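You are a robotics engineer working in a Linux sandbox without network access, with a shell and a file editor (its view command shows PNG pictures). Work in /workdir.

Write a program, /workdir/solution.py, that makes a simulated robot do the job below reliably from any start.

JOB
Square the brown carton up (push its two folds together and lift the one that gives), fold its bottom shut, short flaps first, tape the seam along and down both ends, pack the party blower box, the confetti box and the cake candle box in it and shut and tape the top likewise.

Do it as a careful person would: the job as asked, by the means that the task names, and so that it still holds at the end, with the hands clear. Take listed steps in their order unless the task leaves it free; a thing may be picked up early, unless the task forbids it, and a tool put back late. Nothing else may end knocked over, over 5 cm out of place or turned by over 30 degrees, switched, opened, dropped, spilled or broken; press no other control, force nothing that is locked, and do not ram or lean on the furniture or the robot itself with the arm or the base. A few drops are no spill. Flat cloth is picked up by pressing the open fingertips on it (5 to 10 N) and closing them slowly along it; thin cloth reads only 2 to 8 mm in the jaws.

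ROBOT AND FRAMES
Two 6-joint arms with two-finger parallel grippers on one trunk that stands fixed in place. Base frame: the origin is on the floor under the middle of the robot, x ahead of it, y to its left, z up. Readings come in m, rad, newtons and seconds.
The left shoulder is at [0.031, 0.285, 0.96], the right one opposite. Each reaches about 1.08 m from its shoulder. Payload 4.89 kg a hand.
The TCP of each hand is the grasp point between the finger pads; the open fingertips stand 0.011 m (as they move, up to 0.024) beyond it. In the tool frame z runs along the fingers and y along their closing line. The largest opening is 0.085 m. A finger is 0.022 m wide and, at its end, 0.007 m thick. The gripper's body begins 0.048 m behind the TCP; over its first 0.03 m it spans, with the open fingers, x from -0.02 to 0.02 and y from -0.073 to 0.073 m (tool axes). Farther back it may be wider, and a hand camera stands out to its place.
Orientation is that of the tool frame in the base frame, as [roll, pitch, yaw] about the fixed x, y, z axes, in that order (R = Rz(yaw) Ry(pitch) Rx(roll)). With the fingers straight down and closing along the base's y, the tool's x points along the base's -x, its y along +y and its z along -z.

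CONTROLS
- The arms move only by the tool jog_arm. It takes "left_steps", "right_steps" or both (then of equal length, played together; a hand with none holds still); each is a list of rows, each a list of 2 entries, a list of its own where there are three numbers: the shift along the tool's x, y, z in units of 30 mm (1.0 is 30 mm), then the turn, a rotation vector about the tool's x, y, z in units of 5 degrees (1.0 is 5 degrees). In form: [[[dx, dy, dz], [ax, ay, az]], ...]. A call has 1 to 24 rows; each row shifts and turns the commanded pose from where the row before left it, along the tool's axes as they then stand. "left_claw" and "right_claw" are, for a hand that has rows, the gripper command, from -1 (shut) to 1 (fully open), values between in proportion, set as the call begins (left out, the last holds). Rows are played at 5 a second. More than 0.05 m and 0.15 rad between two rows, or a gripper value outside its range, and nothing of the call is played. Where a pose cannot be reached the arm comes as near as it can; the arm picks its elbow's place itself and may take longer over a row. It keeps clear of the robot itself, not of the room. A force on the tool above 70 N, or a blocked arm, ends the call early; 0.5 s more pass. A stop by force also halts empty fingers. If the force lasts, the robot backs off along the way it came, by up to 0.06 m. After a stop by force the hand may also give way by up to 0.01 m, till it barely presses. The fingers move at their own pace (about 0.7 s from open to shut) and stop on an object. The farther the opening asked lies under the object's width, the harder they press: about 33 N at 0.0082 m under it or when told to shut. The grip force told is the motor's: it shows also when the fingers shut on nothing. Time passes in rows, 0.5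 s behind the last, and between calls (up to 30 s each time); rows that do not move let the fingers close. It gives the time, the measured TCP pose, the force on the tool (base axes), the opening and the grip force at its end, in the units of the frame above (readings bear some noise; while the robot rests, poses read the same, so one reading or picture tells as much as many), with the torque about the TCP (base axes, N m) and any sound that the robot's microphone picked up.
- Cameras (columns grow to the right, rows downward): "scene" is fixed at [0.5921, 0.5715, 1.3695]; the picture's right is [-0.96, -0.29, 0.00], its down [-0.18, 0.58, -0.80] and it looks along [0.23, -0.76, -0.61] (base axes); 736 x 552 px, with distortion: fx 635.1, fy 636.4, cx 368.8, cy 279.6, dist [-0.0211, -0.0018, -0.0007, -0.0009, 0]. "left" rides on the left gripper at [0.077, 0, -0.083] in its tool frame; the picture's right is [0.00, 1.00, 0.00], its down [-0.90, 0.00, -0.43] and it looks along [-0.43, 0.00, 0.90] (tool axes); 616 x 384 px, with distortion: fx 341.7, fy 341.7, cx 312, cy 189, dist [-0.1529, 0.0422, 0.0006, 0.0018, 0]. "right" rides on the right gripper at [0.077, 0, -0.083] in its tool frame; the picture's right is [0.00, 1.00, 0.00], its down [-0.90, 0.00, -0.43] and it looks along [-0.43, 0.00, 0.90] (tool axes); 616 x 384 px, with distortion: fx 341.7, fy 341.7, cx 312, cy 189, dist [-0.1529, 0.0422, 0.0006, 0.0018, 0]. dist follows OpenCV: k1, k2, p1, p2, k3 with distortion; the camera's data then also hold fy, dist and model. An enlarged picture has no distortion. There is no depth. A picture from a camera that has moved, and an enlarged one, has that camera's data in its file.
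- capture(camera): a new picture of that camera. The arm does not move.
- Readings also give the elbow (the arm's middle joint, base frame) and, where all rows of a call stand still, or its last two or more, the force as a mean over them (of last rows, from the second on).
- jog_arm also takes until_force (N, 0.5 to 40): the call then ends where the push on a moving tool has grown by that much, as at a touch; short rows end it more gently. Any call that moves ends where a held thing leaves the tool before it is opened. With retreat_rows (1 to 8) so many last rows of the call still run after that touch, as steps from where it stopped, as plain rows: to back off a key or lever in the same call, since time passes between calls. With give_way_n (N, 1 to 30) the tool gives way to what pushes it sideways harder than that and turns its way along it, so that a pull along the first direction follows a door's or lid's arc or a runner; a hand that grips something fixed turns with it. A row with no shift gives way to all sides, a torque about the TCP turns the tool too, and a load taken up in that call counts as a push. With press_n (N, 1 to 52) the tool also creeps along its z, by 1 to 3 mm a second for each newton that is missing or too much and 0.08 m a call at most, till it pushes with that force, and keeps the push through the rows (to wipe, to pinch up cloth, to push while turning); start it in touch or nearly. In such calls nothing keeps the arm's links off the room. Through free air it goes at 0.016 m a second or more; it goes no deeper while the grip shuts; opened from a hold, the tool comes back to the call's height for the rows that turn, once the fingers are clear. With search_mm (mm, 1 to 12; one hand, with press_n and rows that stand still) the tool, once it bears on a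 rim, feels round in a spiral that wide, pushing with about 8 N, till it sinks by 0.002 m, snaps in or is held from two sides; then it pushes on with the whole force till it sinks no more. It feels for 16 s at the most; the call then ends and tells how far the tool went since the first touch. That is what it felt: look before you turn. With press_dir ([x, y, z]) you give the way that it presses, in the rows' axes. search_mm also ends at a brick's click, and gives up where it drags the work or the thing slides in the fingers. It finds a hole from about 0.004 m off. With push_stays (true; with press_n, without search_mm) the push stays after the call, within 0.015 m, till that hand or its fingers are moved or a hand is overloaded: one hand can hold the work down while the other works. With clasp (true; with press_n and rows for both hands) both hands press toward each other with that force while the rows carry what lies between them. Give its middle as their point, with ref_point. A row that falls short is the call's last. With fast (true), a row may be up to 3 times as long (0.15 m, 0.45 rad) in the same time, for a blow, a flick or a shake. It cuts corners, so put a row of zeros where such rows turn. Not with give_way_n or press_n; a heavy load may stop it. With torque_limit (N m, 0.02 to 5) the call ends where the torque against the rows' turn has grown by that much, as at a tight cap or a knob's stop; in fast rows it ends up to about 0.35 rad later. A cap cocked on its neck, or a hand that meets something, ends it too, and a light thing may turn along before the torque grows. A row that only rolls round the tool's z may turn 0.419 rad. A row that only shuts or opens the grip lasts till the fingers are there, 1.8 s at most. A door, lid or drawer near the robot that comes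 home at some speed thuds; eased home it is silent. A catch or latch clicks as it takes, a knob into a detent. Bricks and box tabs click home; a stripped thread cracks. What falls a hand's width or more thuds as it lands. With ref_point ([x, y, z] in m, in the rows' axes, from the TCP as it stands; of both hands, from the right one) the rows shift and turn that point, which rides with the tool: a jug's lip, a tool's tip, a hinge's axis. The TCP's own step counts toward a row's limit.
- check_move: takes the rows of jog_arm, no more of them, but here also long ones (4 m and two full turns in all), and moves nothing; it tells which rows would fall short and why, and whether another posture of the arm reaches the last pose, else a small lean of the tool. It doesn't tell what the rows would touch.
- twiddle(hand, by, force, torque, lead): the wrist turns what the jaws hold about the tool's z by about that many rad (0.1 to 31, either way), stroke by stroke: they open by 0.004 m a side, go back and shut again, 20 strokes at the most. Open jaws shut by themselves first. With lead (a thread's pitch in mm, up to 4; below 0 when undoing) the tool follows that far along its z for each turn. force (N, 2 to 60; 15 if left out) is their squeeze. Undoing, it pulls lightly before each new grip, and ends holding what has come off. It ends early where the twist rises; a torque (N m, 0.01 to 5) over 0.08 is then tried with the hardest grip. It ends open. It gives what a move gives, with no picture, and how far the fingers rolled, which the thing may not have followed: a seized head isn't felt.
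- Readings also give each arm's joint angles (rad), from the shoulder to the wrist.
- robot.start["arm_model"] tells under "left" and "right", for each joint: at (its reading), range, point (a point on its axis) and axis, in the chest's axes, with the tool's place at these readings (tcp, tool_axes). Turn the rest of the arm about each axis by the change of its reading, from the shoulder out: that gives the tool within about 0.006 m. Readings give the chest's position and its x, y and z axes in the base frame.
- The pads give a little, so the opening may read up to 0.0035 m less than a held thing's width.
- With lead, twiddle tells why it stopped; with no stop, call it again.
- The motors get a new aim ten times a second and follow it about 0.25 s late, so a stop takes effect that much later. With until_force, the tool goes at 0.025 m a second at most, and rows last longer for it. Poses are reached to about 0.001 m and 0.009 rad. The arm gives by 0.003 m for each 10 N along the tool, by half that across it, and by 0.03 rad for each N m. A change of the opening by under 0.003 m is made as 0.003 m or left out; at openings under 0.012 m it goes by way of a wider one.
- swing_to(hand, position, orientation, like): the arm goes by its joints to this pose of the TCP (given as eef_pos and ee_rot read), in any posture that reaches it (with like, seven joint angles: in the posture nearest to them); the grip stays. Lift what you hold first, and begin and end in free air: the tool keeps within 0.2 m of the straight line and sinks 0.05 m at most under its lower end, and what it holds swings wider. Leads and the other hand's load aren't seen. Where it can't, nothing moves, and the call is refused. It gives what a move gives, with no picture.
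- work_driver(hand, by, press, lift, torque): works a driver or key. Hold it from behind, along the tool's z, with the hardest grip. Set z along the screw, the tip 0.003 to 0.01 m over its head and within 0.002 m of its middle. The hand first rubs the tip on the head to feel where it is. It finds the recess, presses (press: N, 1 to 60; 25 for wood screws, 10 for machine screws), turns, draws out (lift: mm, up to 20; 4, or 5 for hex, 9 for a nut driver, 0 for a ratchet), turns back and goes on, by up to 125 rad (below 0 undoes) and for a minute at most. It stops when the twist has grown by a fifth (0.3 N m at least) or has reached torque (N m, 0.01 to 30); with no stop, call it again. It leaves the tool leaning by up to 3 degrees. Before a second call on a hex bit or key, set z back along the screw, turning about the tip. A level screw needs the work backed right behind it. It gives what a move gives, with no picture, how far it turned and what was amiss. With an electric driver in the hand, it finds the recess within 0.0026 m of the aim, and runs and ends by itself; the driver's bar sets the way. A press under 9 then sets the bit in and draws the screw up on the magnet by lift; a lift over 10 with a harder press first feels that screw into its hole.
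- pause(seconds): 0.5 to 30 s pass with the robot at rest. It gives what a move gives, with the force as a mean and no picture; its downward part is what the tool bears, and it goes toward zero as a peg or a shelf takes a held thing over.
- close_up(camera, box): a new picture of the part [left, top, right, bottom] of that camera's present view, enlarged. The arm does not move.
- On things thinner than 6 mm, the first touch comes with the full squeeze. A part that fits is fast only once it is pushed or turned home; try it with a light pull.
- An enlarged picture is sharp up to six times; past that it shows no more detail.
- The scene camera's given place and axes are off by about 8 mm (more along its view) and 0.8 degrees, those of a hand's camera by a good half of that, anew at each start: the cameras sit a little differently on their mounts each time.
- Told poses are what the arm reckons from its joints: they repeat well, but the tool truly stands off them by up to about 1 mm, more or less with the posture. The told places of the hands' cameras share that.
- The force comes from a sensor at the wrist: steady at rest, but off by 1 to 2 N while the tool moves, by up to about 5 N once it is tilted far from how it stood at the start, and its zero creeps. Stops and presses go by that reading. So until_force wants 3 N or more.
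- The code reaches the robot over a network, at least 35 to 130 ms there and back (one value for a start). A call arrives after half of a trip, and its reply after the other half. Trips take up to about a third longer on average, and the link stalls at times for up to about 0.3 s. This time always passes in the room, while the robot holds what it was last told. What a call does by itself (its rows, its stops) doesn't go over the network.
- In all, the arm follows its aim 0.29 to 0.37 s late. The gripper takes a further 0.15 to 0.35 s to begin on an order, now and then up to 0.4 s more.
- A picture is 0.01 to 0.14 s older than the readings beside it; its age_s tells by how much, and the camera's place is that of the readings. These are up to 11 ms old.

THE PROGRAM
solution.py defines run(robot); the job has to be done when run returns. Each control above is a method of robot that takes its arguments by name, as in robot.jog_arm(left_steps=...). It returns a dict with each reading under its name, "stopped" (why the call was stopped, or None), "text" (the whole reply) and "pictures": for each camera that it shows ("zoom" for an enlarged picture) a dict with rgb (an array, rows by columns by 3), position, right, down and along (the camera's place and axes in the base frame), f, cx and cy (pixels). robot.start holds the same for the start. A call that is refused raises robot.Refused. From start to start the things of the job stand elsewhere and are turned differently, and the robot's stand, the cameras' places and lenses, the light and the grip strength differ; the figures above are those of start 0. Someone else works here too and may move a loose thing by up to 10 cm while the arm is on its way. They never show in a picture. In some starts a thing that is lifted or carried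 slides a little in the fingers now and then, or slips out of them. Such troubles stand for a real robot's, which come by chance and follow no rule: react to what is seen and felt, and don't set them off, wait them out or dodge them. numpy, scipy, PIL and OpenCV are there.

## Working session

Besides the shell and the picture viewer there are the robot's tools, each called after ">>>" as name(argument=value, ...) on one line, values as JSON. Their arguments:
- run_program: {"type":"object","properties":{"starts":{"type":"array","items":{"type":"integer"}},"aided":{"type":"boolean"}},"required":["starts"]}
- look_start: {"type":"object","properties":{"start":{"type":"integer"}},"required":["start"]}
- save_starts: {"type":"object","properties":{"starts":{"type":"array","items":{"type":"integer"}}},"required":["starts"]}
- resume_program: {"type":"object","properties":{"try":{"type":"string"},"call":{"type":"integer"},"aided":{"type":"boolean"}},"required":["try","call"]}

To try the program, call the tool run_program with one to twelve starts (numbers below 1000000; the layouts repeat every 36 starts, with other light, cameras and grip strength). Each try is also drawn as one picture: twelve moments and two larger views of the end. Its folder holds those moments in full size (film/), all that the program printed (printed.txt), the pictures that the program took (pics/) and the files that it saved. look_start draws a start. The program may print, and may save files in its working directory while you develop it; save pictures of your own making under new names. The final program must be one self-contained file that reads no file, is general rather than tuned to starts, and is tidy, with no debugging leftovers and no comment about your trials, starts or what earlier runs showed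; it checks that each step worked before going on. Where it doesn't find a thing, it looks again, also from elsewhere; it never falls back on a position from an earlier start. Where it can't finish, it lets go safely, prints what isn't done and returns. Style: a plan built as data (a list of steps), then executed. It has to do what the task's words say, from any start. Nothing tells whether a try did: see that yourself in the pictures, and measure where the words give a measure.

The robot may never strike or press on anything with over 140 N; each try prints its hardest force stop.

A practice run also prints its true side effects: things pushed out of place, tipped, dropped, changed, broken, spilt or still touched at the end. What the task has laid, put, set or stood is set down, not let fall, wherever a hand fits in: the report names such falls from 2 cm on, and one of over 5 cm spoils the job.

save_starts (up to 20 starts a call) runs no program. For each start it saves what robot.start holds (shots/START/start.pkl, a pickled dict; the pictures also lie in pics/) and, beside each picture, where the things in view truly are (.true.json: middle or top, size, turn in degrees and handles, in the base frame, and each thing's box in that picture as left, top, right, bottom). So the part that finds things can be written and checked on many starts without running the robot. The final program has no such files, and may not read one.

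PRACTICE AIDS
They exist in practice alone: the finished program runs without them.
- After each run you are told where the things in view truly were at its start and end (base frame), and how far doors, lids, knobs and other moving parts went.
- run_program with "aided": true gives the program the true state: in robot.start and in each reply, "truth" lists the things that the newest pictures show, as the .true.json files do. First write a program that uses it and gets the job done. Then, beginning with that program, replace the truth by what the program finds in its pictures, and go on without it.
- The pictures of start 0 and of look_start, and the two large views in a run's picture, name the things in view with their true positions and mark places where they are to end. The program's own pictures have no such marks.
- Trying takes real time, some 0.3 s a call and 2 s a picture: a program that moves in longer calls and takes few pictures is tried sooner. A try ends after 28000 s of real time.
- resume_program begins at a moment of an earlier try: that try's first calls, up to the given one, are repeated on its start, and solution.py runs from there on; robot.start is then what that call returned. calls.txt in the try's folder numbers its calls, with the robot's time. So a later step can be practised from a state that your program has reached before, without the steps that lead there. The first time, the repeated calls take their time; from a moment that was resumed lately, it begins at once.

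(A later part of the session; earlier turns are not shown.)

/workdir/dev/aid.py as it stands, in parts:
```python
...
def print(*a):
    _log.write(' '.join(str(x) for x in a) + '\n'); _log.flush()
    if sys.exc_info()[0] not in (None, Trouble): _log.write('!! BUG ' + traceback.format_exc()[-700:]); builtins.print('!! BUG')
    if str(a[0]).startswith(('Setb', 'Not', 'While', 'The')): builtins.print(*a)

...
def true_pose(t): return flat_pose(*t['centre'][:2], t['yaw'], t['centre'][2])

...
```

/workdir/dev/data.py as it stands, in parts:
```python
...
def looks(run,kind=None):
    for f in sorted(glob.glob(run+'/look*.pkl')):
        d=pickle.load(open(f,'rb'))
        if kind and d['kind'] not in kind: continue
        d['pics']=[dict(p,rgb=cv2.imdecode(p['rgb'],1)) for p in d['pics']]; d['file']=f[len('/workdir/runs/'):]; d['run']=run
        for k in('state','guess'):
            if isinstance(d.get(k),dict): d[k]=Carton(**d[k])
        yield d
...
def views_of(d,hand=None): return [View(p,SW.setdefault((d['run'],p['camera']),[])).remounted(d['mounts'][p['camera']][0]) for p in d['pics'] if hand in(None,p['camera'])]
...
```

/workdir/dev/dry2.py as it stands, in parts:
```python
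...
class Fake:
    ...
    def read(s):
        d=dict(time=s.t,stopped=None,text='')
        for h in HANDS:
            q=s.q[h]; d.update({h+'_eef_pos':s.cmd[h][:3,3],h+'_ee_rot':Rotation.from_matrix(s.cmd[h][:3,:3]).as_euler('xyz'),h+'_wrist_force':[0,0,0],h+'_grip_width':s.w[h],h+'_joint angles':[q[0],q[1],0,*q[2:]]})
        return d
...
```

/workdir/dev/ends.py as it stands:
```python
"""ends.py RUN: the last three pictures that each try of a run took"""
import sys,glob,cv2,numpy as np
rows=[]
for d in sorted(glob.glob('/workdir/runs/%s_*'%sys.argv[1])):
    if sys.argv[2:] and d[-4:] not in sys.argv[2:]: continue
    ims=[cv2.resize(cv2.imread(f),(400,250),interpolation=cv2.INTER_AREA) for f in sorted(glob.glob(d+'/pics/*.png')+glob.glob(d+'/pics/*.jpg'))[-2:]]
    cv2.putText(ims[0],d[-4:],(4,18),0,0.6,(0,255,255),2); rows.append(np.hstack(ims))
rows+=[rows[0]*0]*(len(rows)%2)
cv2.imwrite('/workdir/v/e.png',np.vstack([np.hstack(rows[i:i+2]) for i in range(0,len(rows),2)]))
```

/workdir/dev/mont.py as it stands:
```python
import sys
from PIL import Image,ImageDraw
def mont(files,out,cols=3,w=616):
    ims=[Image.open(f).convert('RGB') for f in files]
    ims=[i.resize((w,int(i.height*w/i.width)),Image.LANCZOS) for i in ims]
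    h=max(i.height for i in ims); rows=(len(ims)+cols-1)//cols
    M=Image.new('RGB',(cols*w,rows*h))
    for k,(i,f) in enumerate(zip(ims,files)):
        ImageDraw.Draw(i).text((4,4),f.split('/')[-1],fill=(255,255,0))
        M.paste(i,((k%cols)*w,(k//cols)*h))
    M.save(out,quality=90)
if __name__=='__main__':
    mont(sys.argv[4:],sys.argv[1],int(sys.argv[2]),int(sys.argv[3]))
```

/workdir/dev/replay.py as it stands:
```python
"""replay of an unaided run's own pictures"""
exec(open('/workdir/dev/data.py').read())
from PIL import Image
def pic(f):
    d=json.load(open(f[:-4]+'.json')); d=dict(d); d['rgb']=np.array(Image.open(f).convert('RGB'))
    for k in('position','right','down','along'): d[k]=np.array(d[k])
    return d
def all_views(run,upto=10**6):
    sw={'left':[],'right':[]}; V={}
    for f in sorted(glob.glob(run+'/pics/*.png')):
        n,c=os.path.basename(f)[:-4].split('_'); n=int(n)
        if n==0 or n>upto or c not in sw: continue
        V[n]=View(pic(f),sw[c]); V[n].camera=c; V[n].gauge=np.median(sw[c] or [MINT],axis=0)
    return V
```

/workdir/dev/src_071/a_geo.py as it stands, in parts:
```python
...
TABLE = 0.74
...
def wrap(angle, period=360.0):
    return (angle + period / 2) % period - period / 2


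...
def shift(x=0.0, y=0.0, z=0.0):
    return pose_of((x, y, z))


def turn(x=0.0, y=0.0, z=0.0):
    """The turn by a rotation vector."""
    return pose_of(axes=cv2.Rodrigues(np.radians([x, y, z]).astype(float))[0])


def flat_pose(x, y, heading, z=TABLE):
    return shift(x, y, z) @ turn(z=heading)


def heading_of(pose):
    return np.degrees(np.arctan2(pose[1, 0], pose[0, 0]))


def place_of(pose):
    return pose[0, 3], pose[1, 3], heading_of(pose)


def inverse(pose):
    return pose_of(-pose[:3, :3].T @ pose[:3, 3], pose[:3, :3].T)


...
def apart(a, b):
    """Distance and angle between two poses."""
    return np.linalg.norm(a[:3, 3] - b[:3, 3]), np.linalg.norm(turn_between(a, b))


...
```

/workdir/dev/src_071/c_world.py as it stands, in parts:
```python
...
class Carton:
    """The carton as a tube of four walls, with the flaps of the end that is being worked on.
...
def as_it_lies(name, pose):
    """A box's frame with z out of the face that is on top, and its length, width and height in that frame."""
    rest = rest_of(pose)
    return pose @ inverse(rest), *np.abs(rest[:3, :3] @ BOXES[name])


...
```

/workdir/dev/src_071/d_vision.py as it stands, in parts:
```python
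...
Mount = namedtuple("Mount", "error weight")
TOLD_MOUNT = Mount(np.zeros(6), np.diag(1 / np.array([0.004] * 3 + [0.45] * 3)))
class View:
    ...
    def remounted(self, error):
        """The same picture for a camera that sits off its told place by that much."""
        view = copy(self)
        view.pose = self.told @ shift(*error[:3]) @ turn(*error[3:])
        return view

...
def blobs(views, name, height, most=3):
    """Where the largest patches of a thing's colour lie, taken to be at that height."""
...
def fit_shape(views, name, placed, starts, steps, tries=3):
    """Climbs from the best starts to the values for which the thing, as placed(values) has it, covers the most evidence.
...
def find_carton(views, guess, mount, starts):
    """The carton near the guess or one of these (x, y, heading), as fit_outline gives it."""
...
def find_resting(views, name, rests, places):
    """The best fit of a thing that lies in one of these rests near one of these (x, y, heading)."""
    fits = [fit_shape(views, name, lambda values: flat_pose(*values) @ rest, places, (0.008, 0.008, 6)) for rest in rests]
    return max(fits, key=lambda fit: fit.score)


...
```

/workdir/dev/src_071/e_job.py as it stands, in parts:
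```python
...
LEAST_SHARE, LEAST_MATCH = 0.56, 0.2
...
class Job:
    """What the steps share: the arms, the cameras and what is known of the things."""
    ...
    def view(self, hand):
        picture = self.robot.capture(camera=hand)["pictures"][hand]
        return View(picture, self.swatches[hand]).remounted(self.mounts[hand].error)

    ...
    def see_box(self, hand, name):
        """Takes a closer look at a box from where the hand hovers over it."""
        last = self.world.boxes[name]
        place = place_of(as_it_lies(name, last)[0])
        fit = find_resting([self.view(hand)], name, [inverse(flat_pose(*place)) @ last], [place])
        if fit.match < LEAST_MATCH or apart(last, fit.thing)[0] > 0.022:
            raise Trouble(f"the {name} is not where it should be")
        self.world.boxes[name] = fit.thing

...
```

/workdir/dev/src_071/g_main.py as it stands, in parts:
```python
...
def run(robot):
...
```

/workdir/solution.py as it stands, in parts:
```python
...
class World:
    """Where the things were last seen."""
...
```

```bash
cd /workdir && cat > /tmp/t3.py <<'E'
exec(open('/workdir/dev/replay.py').read())
def own_axes(views,name,last):
    frame=flat_pose(*place_of(as_it_lies(name,last)[0]))
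    return fit_shape(views,name,lambda v: frame@shift(*v[:2])@turn(z=v[2])@inverse(frame)@last,[(0,0,0)],(0.008,0.008,6))
def base_axes(views,name,last):
    place=place_of(as_it_lies(name,last)[0]); return find_resting(views,name,[inverse(flat_pose(*place))@last],[place])
def one(run):
    out=[]; rng=np.random.default_rng(1)
    for d in looks(run,('box',)):
        n=d['args'][1]; T=d['truth']
        if n not in T or T[n]['tilt']: continue
        last=d['before']['boxes'][n]; t=true_pose(T[n])
        if np.linalg.norm(t[:2,3]-last[:2,3])>0.02 or last[2,2]<0.9: continue
        V=views_of(d)
        for k in range(3):
            start=last if k==0 else shift(*rng.uniform(-0.012,0.012,2))@last
            row=[k]
            for f in(base_axes(V,n,start),own_axes(V,n,start)):
                D=inverse(t)@f.thing; row+=[1000*abs(D[0,3]),1000*abs(D[1,3]),abs(wrap(heading_of(D),180)),f.score]
            out.append(row)
    return np.array(out).reshape(-1,9)
if __name__=='__main__':
    V=all_views('/workdir/runs/072_start1133',330); n='party blower box'; t=flat_pose(0.802,0.274,-158,0.768)
    for k in(273,300,326):
        last=shift(-0.0055,0.007)@t
        for f in(base_axes([V[k]],n,last),own_axes([V[k]],n,last)): print(k,round(f.match,2),round(f.score),1000*(f.thing[:3,3]-t[:3,3]),round(1000*apart(last,f.thing)[0],1))
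    from multiprocessing import Pool
    with Pool(2) as P: R=np.vstack(P.map(one,sorted(glob.glob('/workdir/runs/070_*')+glob.glob('/workdir/runs/067_*')),1))
    for nm,S in(('as run',R[R[:,0]==0]),('shaken',R[R[:,0]>0])):
        print(nm,len(S),'base mean',S[:,1:4].mean(0),'max',S[:,1:4].max(0),'| own mean',S[:,5:8].mean(0),'max',S[:,5:8].max(0),'| score own/base',np.percentile(S[:,8]/S[:,4],[0,5,50,95,100]))
E
time timeout 300 python3 /tmp/t3.py; sed -n 330,590p src/f_steps.py
```

```text
273 0.93 14116 [25.  6.  0.] 30.5
273 0.99 16676 [ 7.804 -0.567  0.   ] 15.3
300 0.93 14349 [23.5  5.5  0. ] 29.0
300 0.99 16800 [ 7.804 -0.567  0.   ] 15.3
326 0.92 13599 [27.   6.5  0. ] 32.5
326 0.99 16594 [ 7.991 -1.031  0.   ] 15.7
as run 135 base mean [1.345 1.089 0.489] max [7.431 5.719 8.148] | own mean [1.357 1.068 0.5  ] max [7.512 5.624 8.148] | score own/base [0.996 0.998 1.    1.004 1.011]
shaken 270 base mean [1.784 1.076 0.485] max [24.39   5.699  5.898] | own mean [1.4   1.101 0.537] max [7.631 5.506 6.546] | score own/base [0.991 0.997 1.    1.006 1.353]
def way_off(grip):
    """Back along the fingers, and then up."""
    return [grip @ shift(z=-0.055), shift(z=0.05) @ grip @ shift(z=-0.055)]


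def gets_down_to(job, grip, height):
    """Whether the right hand can come down to this grip from that height, and away again, clear of the furniture and the things."""
    way = [shift(z=share * height) @ grip for share in (1, 0.5, 0)] + way_off(grip)
    if not reaches("right", way) or room_for_hand(grip, job.world.around("gun")) <= 0:
        return False
    arm = np.vstack([arm_balls("right", joints_for("right", pose), gripper_balls(0.06, fingers=False)) for pose in way])
    return all((distance_to(block, arm[:, :3]) - arm[:, 3]).min() > 0.015 for block in job.world.furniture)


def working_grip(job):
    """The grip to tape with, twisted a little where the arm's reach needs that, or None if the gun does not lie ready for it."""
    gun = job.world.gun
    nominal = gun @ GUN_GRIP
    grips = (shift(*nominal[:3, 3]) @ turn(z=twist) @ pose_of(axes=nominal[:3, :3]) for twist in sorted(range(-14, 15), key=abs))
    return next((grip for grip in grips if gets_down_to(job, grip, GUN_LIFT)), None) if gun[2, 2] > 0.7 else None


def grip_gun(job, grip, in_gun, widths, height):
    """Grips the gun, so that the hand has that pose in the gun's frame. Unless told a place, job.put_down sets it back where it lay."""
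    arms, world = job.arms, job.world
    opening = min(0.085, widths[1] + 0.032)
    arms.travel("right", shift(z=height) @ grip, grip=opening)
    arms.follow(right=shift(z=0.07) @ grip)
    arms.approach(right=grip)
    arms.take("right", 0, *widths, "the tape gun")
    world.held.add("gun")
    arms.load["right"] = moved_balls(inverse(in_gun), GUN_BALLS)

    def put_down(place=grip @ inverse(in_gun)):
        arms.travel("right", shift(z=height) @ place @ in_gun)
        if not arms.follow(step=0.005, until=10, right=shift(z=0.015) @ place @ in_gun):
            arms.follow(step=0.003, until=5, right=shift(z=-0.01) @ place @ in_gun)
        arms.release("right", opening)
        world.held.discard("gun")
        world.gun = place
        arms.follow(step=0.015, right=way_off(arms.aimed["right"]))
    job.put_down = put_down


def take_gun(job):
    world, grip = job.world, working_grip(job)
    if grip is None:
        raise Trouble("the tape gun does not lie ready")
    if world.gun_home is None:
        world.gun_home = grip @ inverse(GUN_GRIP)
    grip_gun(job, grip, GUN_GRIP, HANDLE_WIDTHS, GUN_LIFT)
    job.gauge_gun()
    job.arms.follow(step=0.02, right=shift(z=GUN_LIFT) @ grip)


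def righting(gun):
    """Where to grip a fallen gun, how wide it is there, and how to set it down, reckoned from lying on its side.

    One that lies upside down is stood on its roll. One that stands on its edge is leant over till it settles on its side.
    """
    if gun[2, 2] > 0.7:
        return apply(gun, GUN_HOLD[:3, 3]), HANDLE_WIDTHS, np.eye(4)
    if gun[2, 2] < -0.7:
        stood = shift(0, HUB[1], -GUN_HEIGHT) @ turn(x=-103) @ shift(0, -HUB[1] - ROLL, -HUB[2])
        return apply(gun @ GUN_HOLD, (-0.025, 0, 0)), HANDLE_WIDTHS, stood
    edge, lean = (-ROLLER, 40) if gun[2, 1] > 0 else (HUB[1] + ROLL, -40)
    leant = shift(0, edge, -GUN_HEIGHT) @ turn(x=lean) @ shift(0, -edge, GUN_HEIGHT)
    return apply(gun, (-0.112, HUB[1], 0)) + 0.036 * UP, ROLL_WIDTHS, leant


def rake_gun(job):
    """Draws a gun that no grip gets at away from the carton and toward its place."""
    world = job.world
    hub, home = apply(world.gun, HUB * (1, 1, 0)), apply(world.gun_home, HUB)
    if abs(world.gun[2, 2]) < 0.7:
        raise Trouble("the tape gun is out of reach")

    def cost(pull):
        return np.linalg.norm(hub + pull - home) - 2 * min(0.14, distance_to(world.carton.block, hub + pull))
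    rake(job, "tape gun", hub + UP * GUN_HEIGHT, sorted(free_pulls(world, "gun", gun_blocks(world.gun)), key=cost), 12)


def fetch_gun(job):
    """Brings a fallen gun a stage nearer to lying on its side at its place."""
    world, height, body = job.world, 0.08, gripper_balls(0.06, fingers=False)
    point, widths, stage = righting(world.gun)
    level = flat_pose(*point[:2], heading_of(world.gun), point[2])
    places = [shift(x=-nearer) @ world.gun_home @ shift(*GUN_MIDDLE) @ turn(z=turned) @ shift(*-GUN_MIDDLE)
              for turned, nearer in product(sorted(range(-180, 180, 20), key=abs), (0, 0.07))]
    places = [place for place in places if min(gap_between(block, world.carton.block) for block in gun_blocks(place)) > 0.02] or places[:1]

    def free(grip):
        return reaches("right", [shift(z=-0.01) @ grip]) and gets_down_to(job, grip, height)
    for sway, place, tilt, spin in product((0, 12, -12, 24, -24, 36, -36), places, (15, 30, 0, -15, -30, 45, -45), (0, 180)):
        hand = turn(y=-tilt) @ turn(x=180) @ turn(z=spin)
        grip, in_gun = level @ turn(x=sway) @ hand, inverse(world.gun) @ level @ hand
        if gap_of_balls(moved_balls(in_gun, body), GUN_BALLS) > -0.005 and free(grip) and free(place @ stage @ in_gun):
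            grip_gun(job, grip, in_gun, widths, height)
            job.arms.follow(step=0.02, right=shift(z=height) @ grip)
            job.put_down(place @ stage)
            job.survey()
            return
    rake_gun(job)


def ready_gun(job):
    """Sees to it that the gun lies ready to be taken."""
    for _ in range(5):
        job.see_gun()
        if working_grip(job) is not None:
            return
        fetch_gun(job)
    raise Trouble("the tape gun does not come to lie ready")


def put_gun_back(job):
    world = job.world
    for _ in range(3):
        if "gun" in world.held:
            job.put_down(world.gun_home)
        ready_gun(job)
        far, angle = apart(world.gun @ shift(*GUN_MIDDLE), world.gun_home @ shift(*GUN_MIDDLE))
        if far < 0.02 and angle < 10:
            world.gun_home = None
            return
        take_gun(job)
    raise Trouble("the tape gun does not come to lie in its place")


def tape_seam(job):
    """Holds the long flaps shut with the left hand and tapes up one end, along the seam and down the other end."""
    if job.world.gun_home is not None:
        ready_gun(job)
    arms, carton = job.arms, job.world.carton
    frame, top, end = carton.frame, carton.rim + CARD / 2, LONG / 2 + CARD / 2
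    along, grip = frame[:3, 1], GUN_GRIP

    def astride(height, opening):
        return frame @ aim((0, 0.07, top + 0.007 + height), (0, -sin(40), -cos(40)), (0, 1, 0), fingertip(opening))

    def beside(height):
        return frame @ aim((0.06, -0.03, top + 0.006 + height), (-0.55, -0.7, -1), (1, 0, 0), fingertip(0))

    def gun(y, z, lean):
        axes = np.column_stack([(0, 0, -1), (0, -1, 0), (-1, 0, 0)])
        return frame @ pose_of((0, y, top + z), axes) @ turn(z=lean) @ grip

    def roller():
        """Where the roller is aimed, along the seam and over the top."""
        return apply(inverse(frame), (arms.aimed["right"] @ inverse(grip))[:3, 3])[1:] - (0, top)

    arms.travel("left", astride(0.11, 0.075), grip=0.075)
    free = {"left": arms.force("left")}
    arms.follow(step=0.012, left=astride(0.03, 0.075))
    arms.follow(step=0.005, grips={"left": 0.05}, left=astride(0.002, 0.05))
    arms.push(22, 0.03, zero=free, left=-UP)
    job.see_carton(replace(carton, flaps=(90.0,) * 4), keep_left=True)
    if apart(frame, job.world.carton.frame)[0] > 0.015:
        raise Trouble("the carton has moved from under the hand")
    frame = job.world.carton.frame
    job.world.other_states = [replace(job.world.carton, flaps=carton.flaps)]
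    job.see_gun()
    take_gun(job)

    arms.travel("right", gun(-end - 0.07, 0.07, 0))
    grip = job.grip_on_gun(7)
    arms.follow(step=0.02, right=[gun(-end - 0.045, -0.02, 0), gun(-end - ROLLER - 0.012, -TAPE_DOWN + 0.006, 0)], rest=1)
    arms.push(8, 0.045, give=0.002, right=along)
    arms.follow(step=0.006, right=gun(roller()[0], -0.009, 0))
    arms.follow(step=0.008, right=[gun(-end - ROLLER - 0.004, -0.009, 0), gun(-end - ROLLER, 0.018, 0)], rest=1)
    grip = job.grip_on_gun(14)
    # A roller that slides off the carton's edge is pushed back by it; then it is set down farther in.
    for inset in (0.01, 0.016, 0.022):
        arms.follow(step=0.008, right=[gun(roller()[0], 0.018, 0), gun(inset - end, 0.018, 0)], rest=1)
        hovering = arms.force("right")
        arms.push(12, 0.03, right=-UP)
        if (hovering - arms.force("right")) @ along < 3.3:
            break
    pressed = roller()[1]
    arms.follow(step=0.008, right=gun(0.02, pressed, 0))

    arms.follow(left=[shift(*0.03 * along + 0.04 * UP) @ arms.aimed["left"], shift(*0.05 * frame[:3, 0]) @ beside(0.06)], grips={"left": 0})
    arms.follow(step=0.015, left=beside(0.006), rest=1)
    arms.push(22, 0.03, left=-UP)

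    arms.follow(step=0.008, right=[gun(end - 0.007, pressed, 0), gun(end - 0.007, 0.018, 0)], rest=1)
    grip = job.grip_on_gun(14)
    leaning = [gun(end - 0.007 + 0.025 * share, 0.018, 65 * share) for share in np.linspace(0, 1, 9)]
    arms.follow(step=0.01, right=leaning + [gun(end + ROLLER + 0.008, -0.011, 65)], rest=1)
    arms.push(8, 0.04, give=0.0007, right=-along)
    wall = roller()[0]
    arms.follow(step=0.006, right=gun(wall, -TAPE_DOWN, 65))
    arms.follow(swing=4, right=gun(wall, -TAPE_DOWN, 30), rest=1)
    arms.follow(step=0.015, right=[gun(end + 0.035, -TAPE_DOWN, 55), gun(end + 0.06, 0.06, 45)])
    arms.nudge(left=0.08 * UP + 0.04 * frame[:3, 0])
    arms.retire("left")


def check_tape(job):
    """Looks that the flaps stay shut and that the tape runs along the seam and down both ends."""
    views = job.see_carton(job.world.carton, *job.world.other_states)
    carton = job.world.carton
    if min(carton.flaps) < 80:
        raise Trouble("the flaps do not stay shut")
    for ends in ((("right", -125, 35), ("left", 90, 35)), (("left", 120, 45), ("right", -100, 45))):
        for hand, azimuth, elevation in ends:
            job.arms.retire(other_than(hand))
            end = apply(carton.frame, (0, np.sign(azimuth) * LONG / 2, carton.rim - 0.03))
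            views += job.look(hand, end, carton.heading + azimuth, elevation, 0.29)
        gaps = tape_gaps(views, carton)
        if not gaps:
            return
    raise Trouble("no tape shows on " + ", ".join(gaps))


# ---------------------------------------------------------------- turning over and packing

# Grips on a box as the hand's lean and its place along the box. Those for packing centre the hand and its camera over it.
PACKING_GRIP = ((0, -0.02), (11, 0.0), (21, 0.014))
ANY_GRIP = PACKING_GRIP + ((-12, -0.004), (-24, -0.008))


def tip_over(job):
    """Clasps the carton by its short walls and lays it down with the open end toward the robot."""
    arms, carton = job.arms, job.world.carton
    if carton.lying:
        return
    opening, along = 0.05, carton.frame[:3, 1]
    lying = carton.at(flat_pose(max(carton.x, 0.74), carton.y, TIP_HEADING),
                      corner=180 - carton.corner, flaps=(0.0,) * 4, lying=True, sealed=True)

    def fingers(way, lean, pitch, back, tip):
        wall = shift(y=way * (LONG / 2 + CARD / 2)) @ turn(z=carton.corner - 89)
        pointing = (cos(lean) * sin(pitch), -way * sin(lean), -cos(lean) * cos(pitch))
        return wall @ aim((0, way * (0.011 * cos(lean) + back), 0), pointing, (0, way, 0), tip)

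    def clasp(share, back=0.0, height=0.0):
        """The left hand's two fingertips turn the carton; the right hand's shut ones are its pivot."""
        level = blend(carton.frame, lying.frame, share) @ shift(z=carton.middle + (lying.middle - carton.middle) * share + height)
        return {"left": level @ turn(y=90 * share) @ fingers(1, TIP_LEAN, TIP_PITCH, back, fingertip(opening) - 0.004),
                "right": level @ turn(y=30 * share) @ fingers(-1, 22, 30, back, fingertip(0) - 0.004)}
    for hand, width in zip(HANDS, (opening, 0)):
        arms.travel(hand, clasp(0, 0.03, 0.07)[hand], grip=width)
    arms.approach(**sides([clasp(0, 0.03), clasp(0, 0.008)]))
    arms.push(9, 0.03, left=-along, right=along)
    squeeze = np.mean([(arms.aimed[hand] - clasp(0)[hand])[:3, 3] @ along * way for hand, way in zip(HANDS, (1, -1))])
    job.world.held.add("carton")
    job.world.other_states = [lying]
    way = [clasp(share, squeeze, 0.025 + 0.04 * sin(180 * share)) for share in np.linspace(0, 1, 13)]
    arms.follow(step=0.012, swing=4, **sides(way))
    arms.follow(step=0.006, rest=1, **clasp(1, squeeze))
    arms.follow(step=0.01, **clasp(1, 0.02))
    arms.follow(**clasp(1, 0.035, 0.09))
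    job.world.held.discard("carton")
    job.see_carton(lying, carton)
    if not job.world.carton.lying:
        raise Trouble("the carton has not tipped over")


def box_grips(name, pose, styles=ANY_GRIP):
    """The ways to take a box across its width."""
real	0m17.228s
user	0m25.771s
sys	0m1.453s
```

```bash
cd /workdir && python3 dev/ends.py 072 && for s in 1131 1134 1135; do echo $s; ls runs/072_start$s/pics | grep png | sed 's/.png//; s/_left/L/; s/_right//' | tr '\n' ' '; echo; grep -n "as much as\|stopped" runs/072_start$s/calls.txt | head -3; done; sed -n 1,6p runs/072_start1131/calls.txt | cut -c1-220
```

```text
1131
000L 000 000_scene 004L 006L 010L 014 016 019 023 043 046 072 075 088 090 108 111 123 125 136 138 148 151 153 160 164 173 189 215 218 220 225L 227L 230L 234 236 238 241 253 256 258 264 269 277 293 318 320 322 324 327L 345 347 357 360 376 378 381L 388L 390L 393L 397 399 401 404 424L 426L 429L 432 434 436 439 443L 449L 459 467 473 475 477 494L 496L 499L 502 504 506 509 529L 531L 534L 537 539 541 544 548L 554L 563 570 577 579 581 584 591 597 599 601 612 614 624 626 637 639 641 647 651 659 675 697 699 701 703 706L 
1134
000L 000 000_scene 004L 006L 010L 014 016 019 023 043 046 059L 061L 065L 069 071 074 078 095 097 121 123 135 138 157 159 171 173 184 186 196 198 200 207 211 220 236 259 262 264 266 269L 285 288 299 301 317 319 321 329 335 337 339 341 348 354 356 358 361 372L 374L 377L 380 382 385 388 391 397 404 406 408 419 421 430 432 443 445 447 449 452 457 462 470 484 506 508 510 513 516L 
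1135
000L 000 000_scene 004L 006L 010L 014 016 019 023 041 044 070 073 086 088 106 108 121 123 134 136 146 148 151 157 161 170 186 212 214 216 218 222L 238 240 251 254 270 272 275L 283L 285L 288L 291 293 295 299 316L 318L 321L 324 326 328 332 334 341 348 350 352 355L 363L 372 378 385 387 389 392 400 406 408 410 421 423 432 434 444 446 448 454 457 467 482 504 506 508 510 514L 
1 2.6 s jog_arm
2 5.1 s jog_arm
3 5.2 s capture
4 8.7 s jog_arm
5 8.7 s capture
6 14.2 s jog_arm
```

View /workdir/v/e.png

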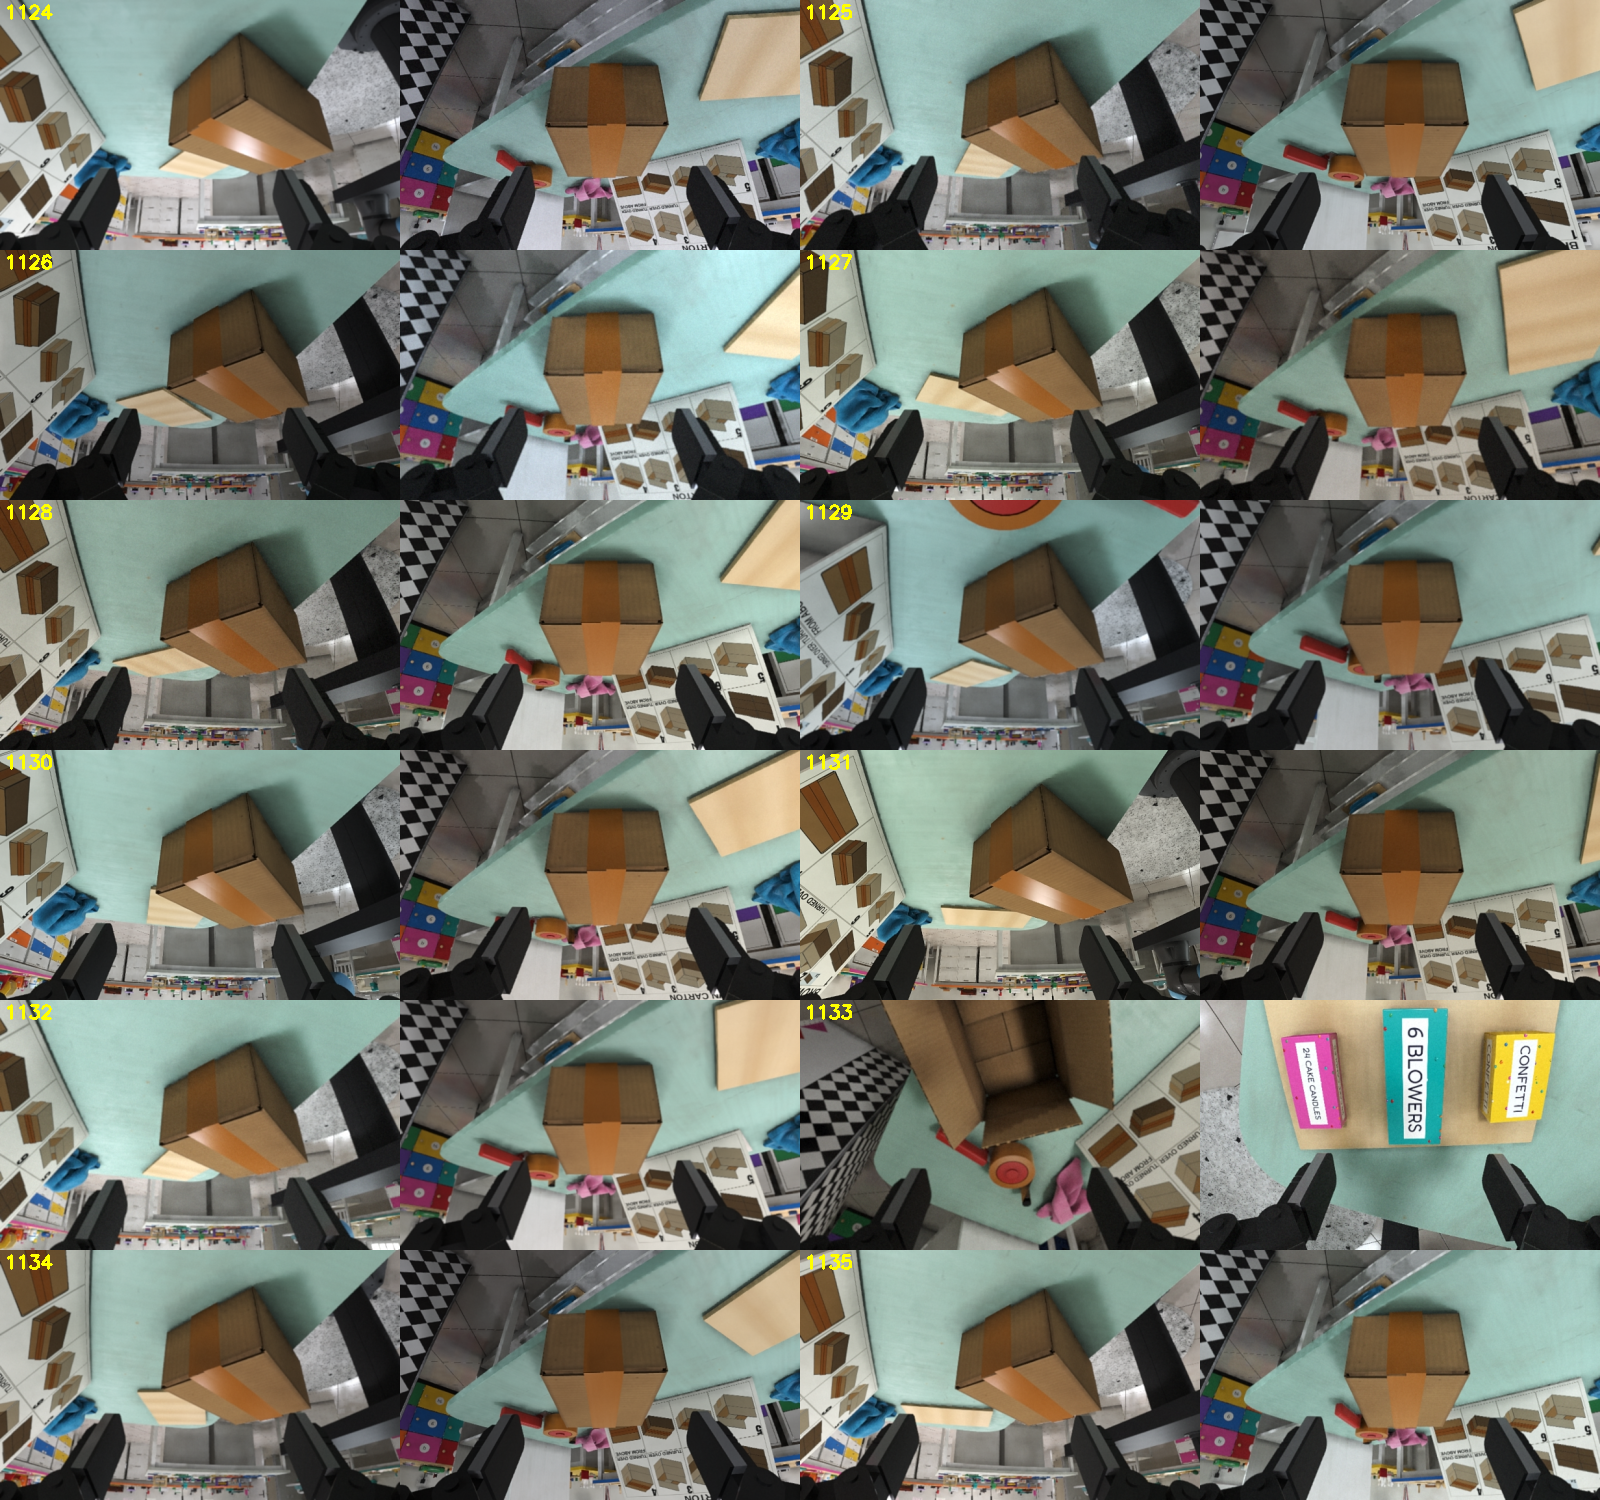

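```bash
cd /workdir && A=runs/072_start1131/pics; B=runs/072_start1134/pics; C=runs/072_start1135/pics; python3 dev/mont.py v/a.png 4 400 $A/148_right.png $A/151_right.png $A/173_right.png $A/189_right.png $A/218_right.png $A/220_right.png $A/324_right.png $A/327_left.png $A/381_left.png $A/388_left.png $B/361_right.png $B/372_left.png $B/388_right.png $C/275_left.png $C/283_left.png $C/334_right.png; sed -n '355,372p' runs/072_start1134/calls.txt | tr '\n' ';'; echo; sed -n '366,380p' runs/072_start1131/calls.txt | tr '\n' ';'
```

```text
355 867.7 s capture;356 871.2 s jog_arm;357 871.3 s capture;358 877.4 s jog_arm;359 881.8 s jog_arm;360 884.3 s jog_arm;361 889.8 s jog_arm;362 891.5 s jog_arm;363 895.5 s jog_arm;364 896.6 s jog_arm;365 901.4 s jog_arm;366 904.1 s jog_arm;367 904.2 s capture;368 907.8 s jog_arm;369 907.9 s capture;370 913.4 s jog_arm;371 916.6 s jog_arm;372 919.1 s jog_arm;
366 855.9 s jog_arm;367 856.9 s jog_arm;368 858.0 s jog_arm;369 859.7 s jog_arm;370 861.2 s jog_arm;371 863.7 s jog_arm;372 863.8 s capture;373 867.1 s jog_arm;374 867.1 s capture;375 872.8 s jog_arm;376 873.6 s jog_arm;377 873.7 s capture;378 877.4 s jog_arm;379 880.4 s jog_arm;380 880.4 s capture;
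```

View /workdir/v/a.png

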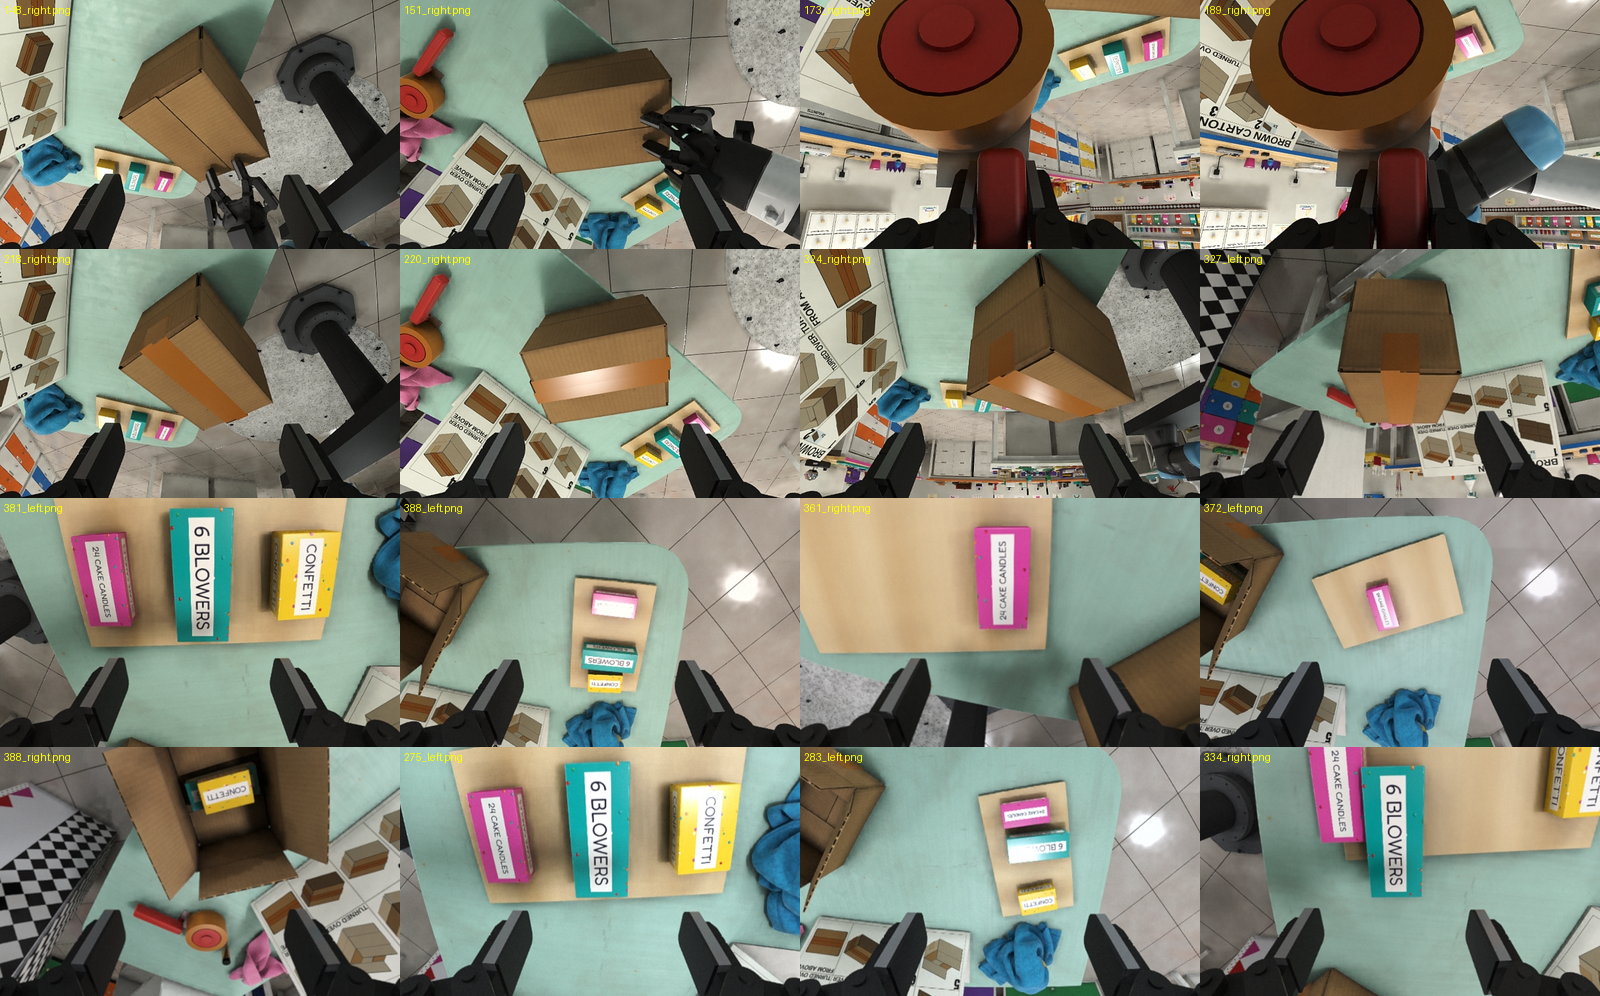

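```bash
cd /workdir && cat > /tmp/t4.py <<'E'
exec(open('/workdir/dev/replay.py').read())
sprung=[]
def one(run):
    out=[]
    for d in looks(run,('carton',)):
        if 'check' not in d['step'] or 'after' not in d: continue
        V=views_of(d); states=[Carton(**a) for a in d['args'] if isinstance(a,dict)]; m=Mount(*d['mounts']['right'])
        F=[find_carton(V[:2],s,m,()) for s in states]
        out.append((run[-13:],[(round(f[2],2),[round(x) for x in f[0].flaps]) for f in F],[[round(x) for x in s.flaps] for s in states[1:]]))
    return out
if __name__=='__main__':
    V=all_views('/workdir/runs/072_start1131',222); m=TOLD_MOUNT
    shut=Carton(0.80,-0.14,50.0,corner=90.0,flaps=(90.0,)*4,lying=False)
    st=[(x,y,50+t) for x,y in blobs([V[218],V[220]],'carton',TABLE+shut.middle) for t in(-10,0,10)]
    shut,m,s=find_carton([V[148],V[151]],shut,m,st); print(shut,s,m.error)
    op,m2,s=find_carton([V[136],V[138]],replace(shut,flaps=(55.,65.,55.,65.)),m,()); print(op,s)
    for state in(replace(shut,flaps=(90.,)*4),replace(shut,flaps=op.flaps)):
        c,_,s=find_carton([V[218].remounted(m2.error),V[220].remounted(m2.error)],state,m2,()); print(round(s,3),np.round(c.flaps),round(c.corner,1))
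    from multiprocessing import Pool
    with Pool(2) as P:
        for r in P.map(one,sorted(glob.glob('/workdir/runs/070_*')),1):
            for x in r: print(*x)
E
time timeout 280 python3 /tmp/t4.py
```

```text
Carton(x=np.float64(0.7676280967192647), y=np.float64(-0.20105785243799662), heading=np.float64(48.29957209038013), corner=np.float64(87.9451058647942), flaps=(np.float64(90.6223338452582), np.float64(89.90036111067958), np.float64(91.08880369241174), np.float64(89.65117531082579)), lying=False, sealed=False) 0.906187624750499 [-0.    -0.005  0.002  0.295  0.348  0.451]
Carton(x=np.float64(0.765988216608967), y=np.float64(-0.20065428979258731), heading=np.float64(48.031088830571065), corner=np.float64(88.12032248565104), flaps=(np.float64(49.085110283745614), np.float64(89.92242426120983), np.float64(42.032599132711034), np.float64(84.47021438896095)), lying=False, sealed=False) 0.7995951417004049
0.816 [88. 90. 90. 90.] 88.0
0.763 [ 88. 129.  42. 129.] 88.1
070_start1100 [(np.float64(0.75), [87, 89, 89, 89]), (np.float64(0.66), [86, 129, 43, 28])] [[49, 87, 42, 90]]
070_start1100 [(np.float64(0.8), [91, 90, 89, 90]), (np.float64(0.8), [90, 91, 90, 90])] [[49, 92, 41, 90]]
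070_start1100 [(np.float64(0.75), [90, 90, 88, 90]), (np.float64(0.76), [90, 90, 85, 88])] [[90, 91, 84, 88]]
070_start1101 [(np.float64(0.81), [87, 90, 90, 90]), (np.float64(0.78), [86, 129, 43, 129])] [[50, 93, 43, 96]]
070_start1101 [(np.float64(0.79), [91, 90, 89, 90]), (np.float64(0.79), [91, 92, 87, 90])] [[90, 93, 87, 90]]
070_start1102 [(np.float64(0.78), [88, 90, 91, 90]), (np.float64(0.72), [89, 129, 43, 129])] [[49, 90, 43, 93]]
070_start1102 [(np.float64(0.75), [91, 90, 90, 90]), (np.float64(0.61), [-20, 48, 41, 25])] [[46, 90, 41, 87]]
070_start1103 [(np.float64(0.8), [88, 89, 92, 85])] []
070_start1103 [(np.float64(0.76), [92, 90, 89, 90]), (np.float64(0.6), [-20, 48, 39, 26])] [[57, 93, 58, 90]]
070_start1104 [(np.float64(0.82), [88, 90, 89, 89]), (np.float64(0.77), [87, 129, 43, 126])] [[49, 93, 41, 93]]
070_start1104 [(np.float64(0.81), [91, 90, 88, 90]), (np.float64(0.64), [-20, 46, 40, 25])] [[58, 86, 57, 93]]
070_start1105 [(np.float64(0.82), [87, 90, 91, 89]), (np.float64(0.79), [86, 126, 42, 129])] [[49, 93, 40, 96]]
070_start1105 [(np.float64(0.8), [92, 90, 89, 90]), (np.float64(0.65), [-18, 46, 40, 26])] [[48, 92, 41, 87]]
070_start1106 [(np.float64(0.84), [89, 90, 92, 88]), (np.float64(0.79), [83, 129, 44, 129])] [[77, 90, 42, 99]]
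070_start1106 [(np.float64(0.82), [93, 89, 89, 90]), (np.float64(0.63), [-23, 47, 41, 26])] [[47, 92, 40, 87]]
070_start1107 [(np.float64(0.83), [88, 90, 90, 89]), (np.float64(0.76), [88, 123, 44, 129])] [[50, 93, 41, 93]]
070_start1107 [(np.float64(0.83), [92, 90, 89, 90]), (np.float64(0.6), [-23, 46, 41, 25])] [[48, 93, 41, 92]]
070_start1108 [(np.float64(0.81), [88, 90, 91, 90]), (np.float64(0.78), [89, 129, 43, 126])] [[56, 87, 43, 90]]
070_start1108 [(np.float64(0.8), [91, 90, 89, 90]), (np.float64(0.8), [91, 91, 87, 99])] [[91, 91, 87, 99]]
070_start1109 [(np.float64(0.82), [88, 90, 92, 90]), (np.float64(0.76), [86, 129, 43, 129])] [[49, 93, 40, 96]]
070_start1109 [(np.float64(0.83), [88, 90, 90, 90]), (np.float64(0.83), [86, 90, 91, 89])] [[86, 90, 91, 89]]
070_start1109 [(np.float64(0.79), [92, 90, 89, 90]), (np.float64(0.78), [92, 89, 89, 90])] [[91, 89, 90, 90]]
070_start1110 [(np.float64(0.84), [89, 90, 92, 87]), (np.float64(0.79), [89, 129, 44, 129])] [[74, 96, 41, 102]]
070_start1110 [(np.float64(0.84), [92, 86, 90, 90]), (np.float64(0.65), [-20, 48, 41, 26])] [[54, 93, 41, 90]]
070_start1111 [(np.float64(0.81), [88, 90, 92, 90]), (np.float64(0.75), [61, 129, 45, 129])] [[45, 90, 41, 93]]
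070_start1111 [(np.float64(0.78), [92, 90, 89, 90]), (np.float64(0.62), [-23, 48, 39, 25])] [[51, 87, 42, 87]]
real	0m19.415s
user	0m33.110s
sys	0m0.420s
```

```bash
cd /workdir && cat > /tmp/t5.py <<'E'
exec(open('/workdir/dev/replay.py').read())
def one(run):
    out=[]
    for d in looks(run,('carton','survey')):
        if 'after' not in d or d['after'].get('carton') is None or not d['pics']: continue
        c=Carton(**d['after']['carton']); m=Mount(*d['mounts']['right'])
        if d['kind']=='carton':
            V=views_of(d)[-2:]; states=[Carton(**a) for a in d['args'] if isinstance(a,dict)]
            if 'long flaps' in d['step'] and 'fold' in d['step'] and 30<min(c.flaps[0],c.flaps[2])<75 and max(c.flaps[0],c.flaps[2])>35:
                a=find_carton(V,c,m,())[2]; b=find_carton(V,replace(c,flaps=(90.,)*4),m,())[2]; out.append(('open',run[-4:],round(a-b,2)))
            elif len(states)>1 and 'check' not in d['step']:
                S=[find_carton(V,s,m,())[2] for s in states]; out.append((d['step'][:8],run[-4:],round(S[0]-max(S[1:]),2)))
    return out
if __name__=='__main__':
    from multiprocessing import Pool
    with Pool(2) as P: R=sum(P.map(one,sorted(glob.glob('/workdir/runs/070_*')),1),[])
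    for k in sorted({r[0] for r in R}): print(k,sorted(float(r[2]) for r in R if r[0]==k))
E
time timeout 280 python3 /tmp/t5.py; grep -n "see_carton(\|other_states" src/f_steps.py
```

```text
open [-0.01, 0.0, 0.03, 0.03, 0.06, 0.06, 0.07, 0.07, 0.07, 0.07, 0.08, 0.08, 0.08, 0.08, 0.09, 0.1, 0.1, 0.1, 0.1, 0.11, 0.11, 0.12, 0.13, 0.16]
stand it [0.16, 0.2, 0.21, 0.22, 0.22, 0.23, 0.23, 0.23, 0.24, 0.26, 0.27, 0.29, 0.55, 0.55, 0.59, 0.59, 0.61, 0.62, 0.62, 0.66, 0.67, 0.68, 0.68, 0.71]
tip the  [0.34, 0.36, 0.36, 0.39, 0.39, 0.41, 0.42, 0.43, 0.43, 0.44, 0.46, 0.48]
116:        job.see_carton(carton.at(goal))
146:    job.see_carton(carton.at(frame @ shift(y=floor - SHORT / 2 * cos(42)), corner=42.0))
197:    world.other_states = [goal]
208:    job.see_carton(goal, carton)
241:        job.see_carton(replace(carton, corner=90.0))
291:        job.see_carton(replace(carton, flaps=(-33.0, carton.flaps[LEFT], -33.0, carton.flaps[RIGHT])))
306:        job.see_carton(replace(carton, flaps=(carton.flaps[FRONT], 92.0, carton.flaps[BACK], 92.0)))
319:    job.see_carton(replace(carton, flaps=(45.0, carton.flaps[LEFT], 45.0, carton.flaps[RIGHT])))
486:    job.see_carton(replace(carton, flaps=(90.0,) * 4), keep_left=True)
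490:    job.world.other_states = [replace(job.world.carton, flaps=carton.flaps)]
530:    views = job.see_carton(job.world.carton, *job.world.other_states)
577:    job.world.other_states = [lying]
584:    job.see_carton(lying, carton)
735:            job.see_carton(world.carton)
real	0m37.760s
user	1m13.702s
sys	0m0.452s
```

```bash
cd /workdir && python3 - <<'E'
p='src/e_job.py'; t=open(p).read()
old='''        """Takes a closer look at a box from where the hand hovers over it."""
        last = self.world.boxes[name]
        place = place_of(as_it_lies(name, last)[0])
        fit = find_resting([self.view(hand)], name, [inverse(flat_pose(*place)) @ last], [place])
        if fit.match < LEAST_MATCH or apart(last, fit.thing)[0] > 0.022:
'''
new='''        """Takes a closer look at a box from where the hand hovers over it. The fit climbs along and across the box."""
        last = self.world.boxes[name]
        level = flat_pose(*place_of(as_it_lies(name, last)[0]))
        fit = fit_shape([self.view(hand)], name, lambda values: level @ shift(*values[:2]) @ turn(z=values[2]) @ inverse(level) @ last,
                        [(0, 0, 0)], (0.008, 0.008, 6))
        if fit.match < LEAST_MATCH or apart(last, fit.thing)[0] > 0.03:
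'''
assert t.count(old)==1; open(p,'w').write(t.replace(old,new))
E
python3 dev/build.py && diff dev/solution_071.py solution.py; awk 'length>140' solution.py | wc -l
cat > /tmp/t6.py <<'E'
exec(open('/workdir/dev/replay.py').read())
V=all_views('/workdir/runs/072_start1133',330); n='party blower box'; t=flat_pose(0.802,0.274,-158,0.768)
for k in(273,300,326):
    j=Job.__new__(Job); j.world=World(); j.world.boxes[n]=shift(-0.0055,0.007)@t; j.view=lambda hand:V[k]
    j.see_box('left',n); print(k,1000*(j.world.boxes[n][:3,3]-t[:3,3]),j.world.boxes[n][2,:3])
E
python3 /tmp/t6.py && cp solution.py dev/solution_073.py && cp -r src dev/src_073
```

```text
1973 lines
1120c1120
<         """Takes a closer look at a box from where the hand hovers over it."""
---
>         """Takes a closer look at a box from where the hand hovers over it. The fit climbs along and across the box."""
1122,1124c1122,1125
<         place = place_of(as_it_lies(name, last)[0])
<         fit = find_resting([self.view(hand)], name, [inverse(flat_pose(*place)) @ last], [place])
<         if fit.match < LEAST_MATCH or apart(last, fit.thing)[0] > 0.022:
---
>         level = flat_pose(*place_of(as_it_lies(name, last)[0]))
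>         fit = fit_shape([self.view(hand)], name, lambda values: level @ shift(*values[:2]) @ turn(z=values[2]) @ inverse(level) @ last,
>                         [(0, 0, 0)], (0.008, 0.008, 6))
>         if fit.match < LEAST_MATCH or apart(last, fit.thing)[0] > 0.03:
0
273 [ 7.804 -0.567  0.   ] [0. 0. 1.]
300 [ 7.804 -0.567  0.   ] [0. 0. 1.]
326 [ 7.991 -1.031  0.   ] [0. 0. 1.]
```

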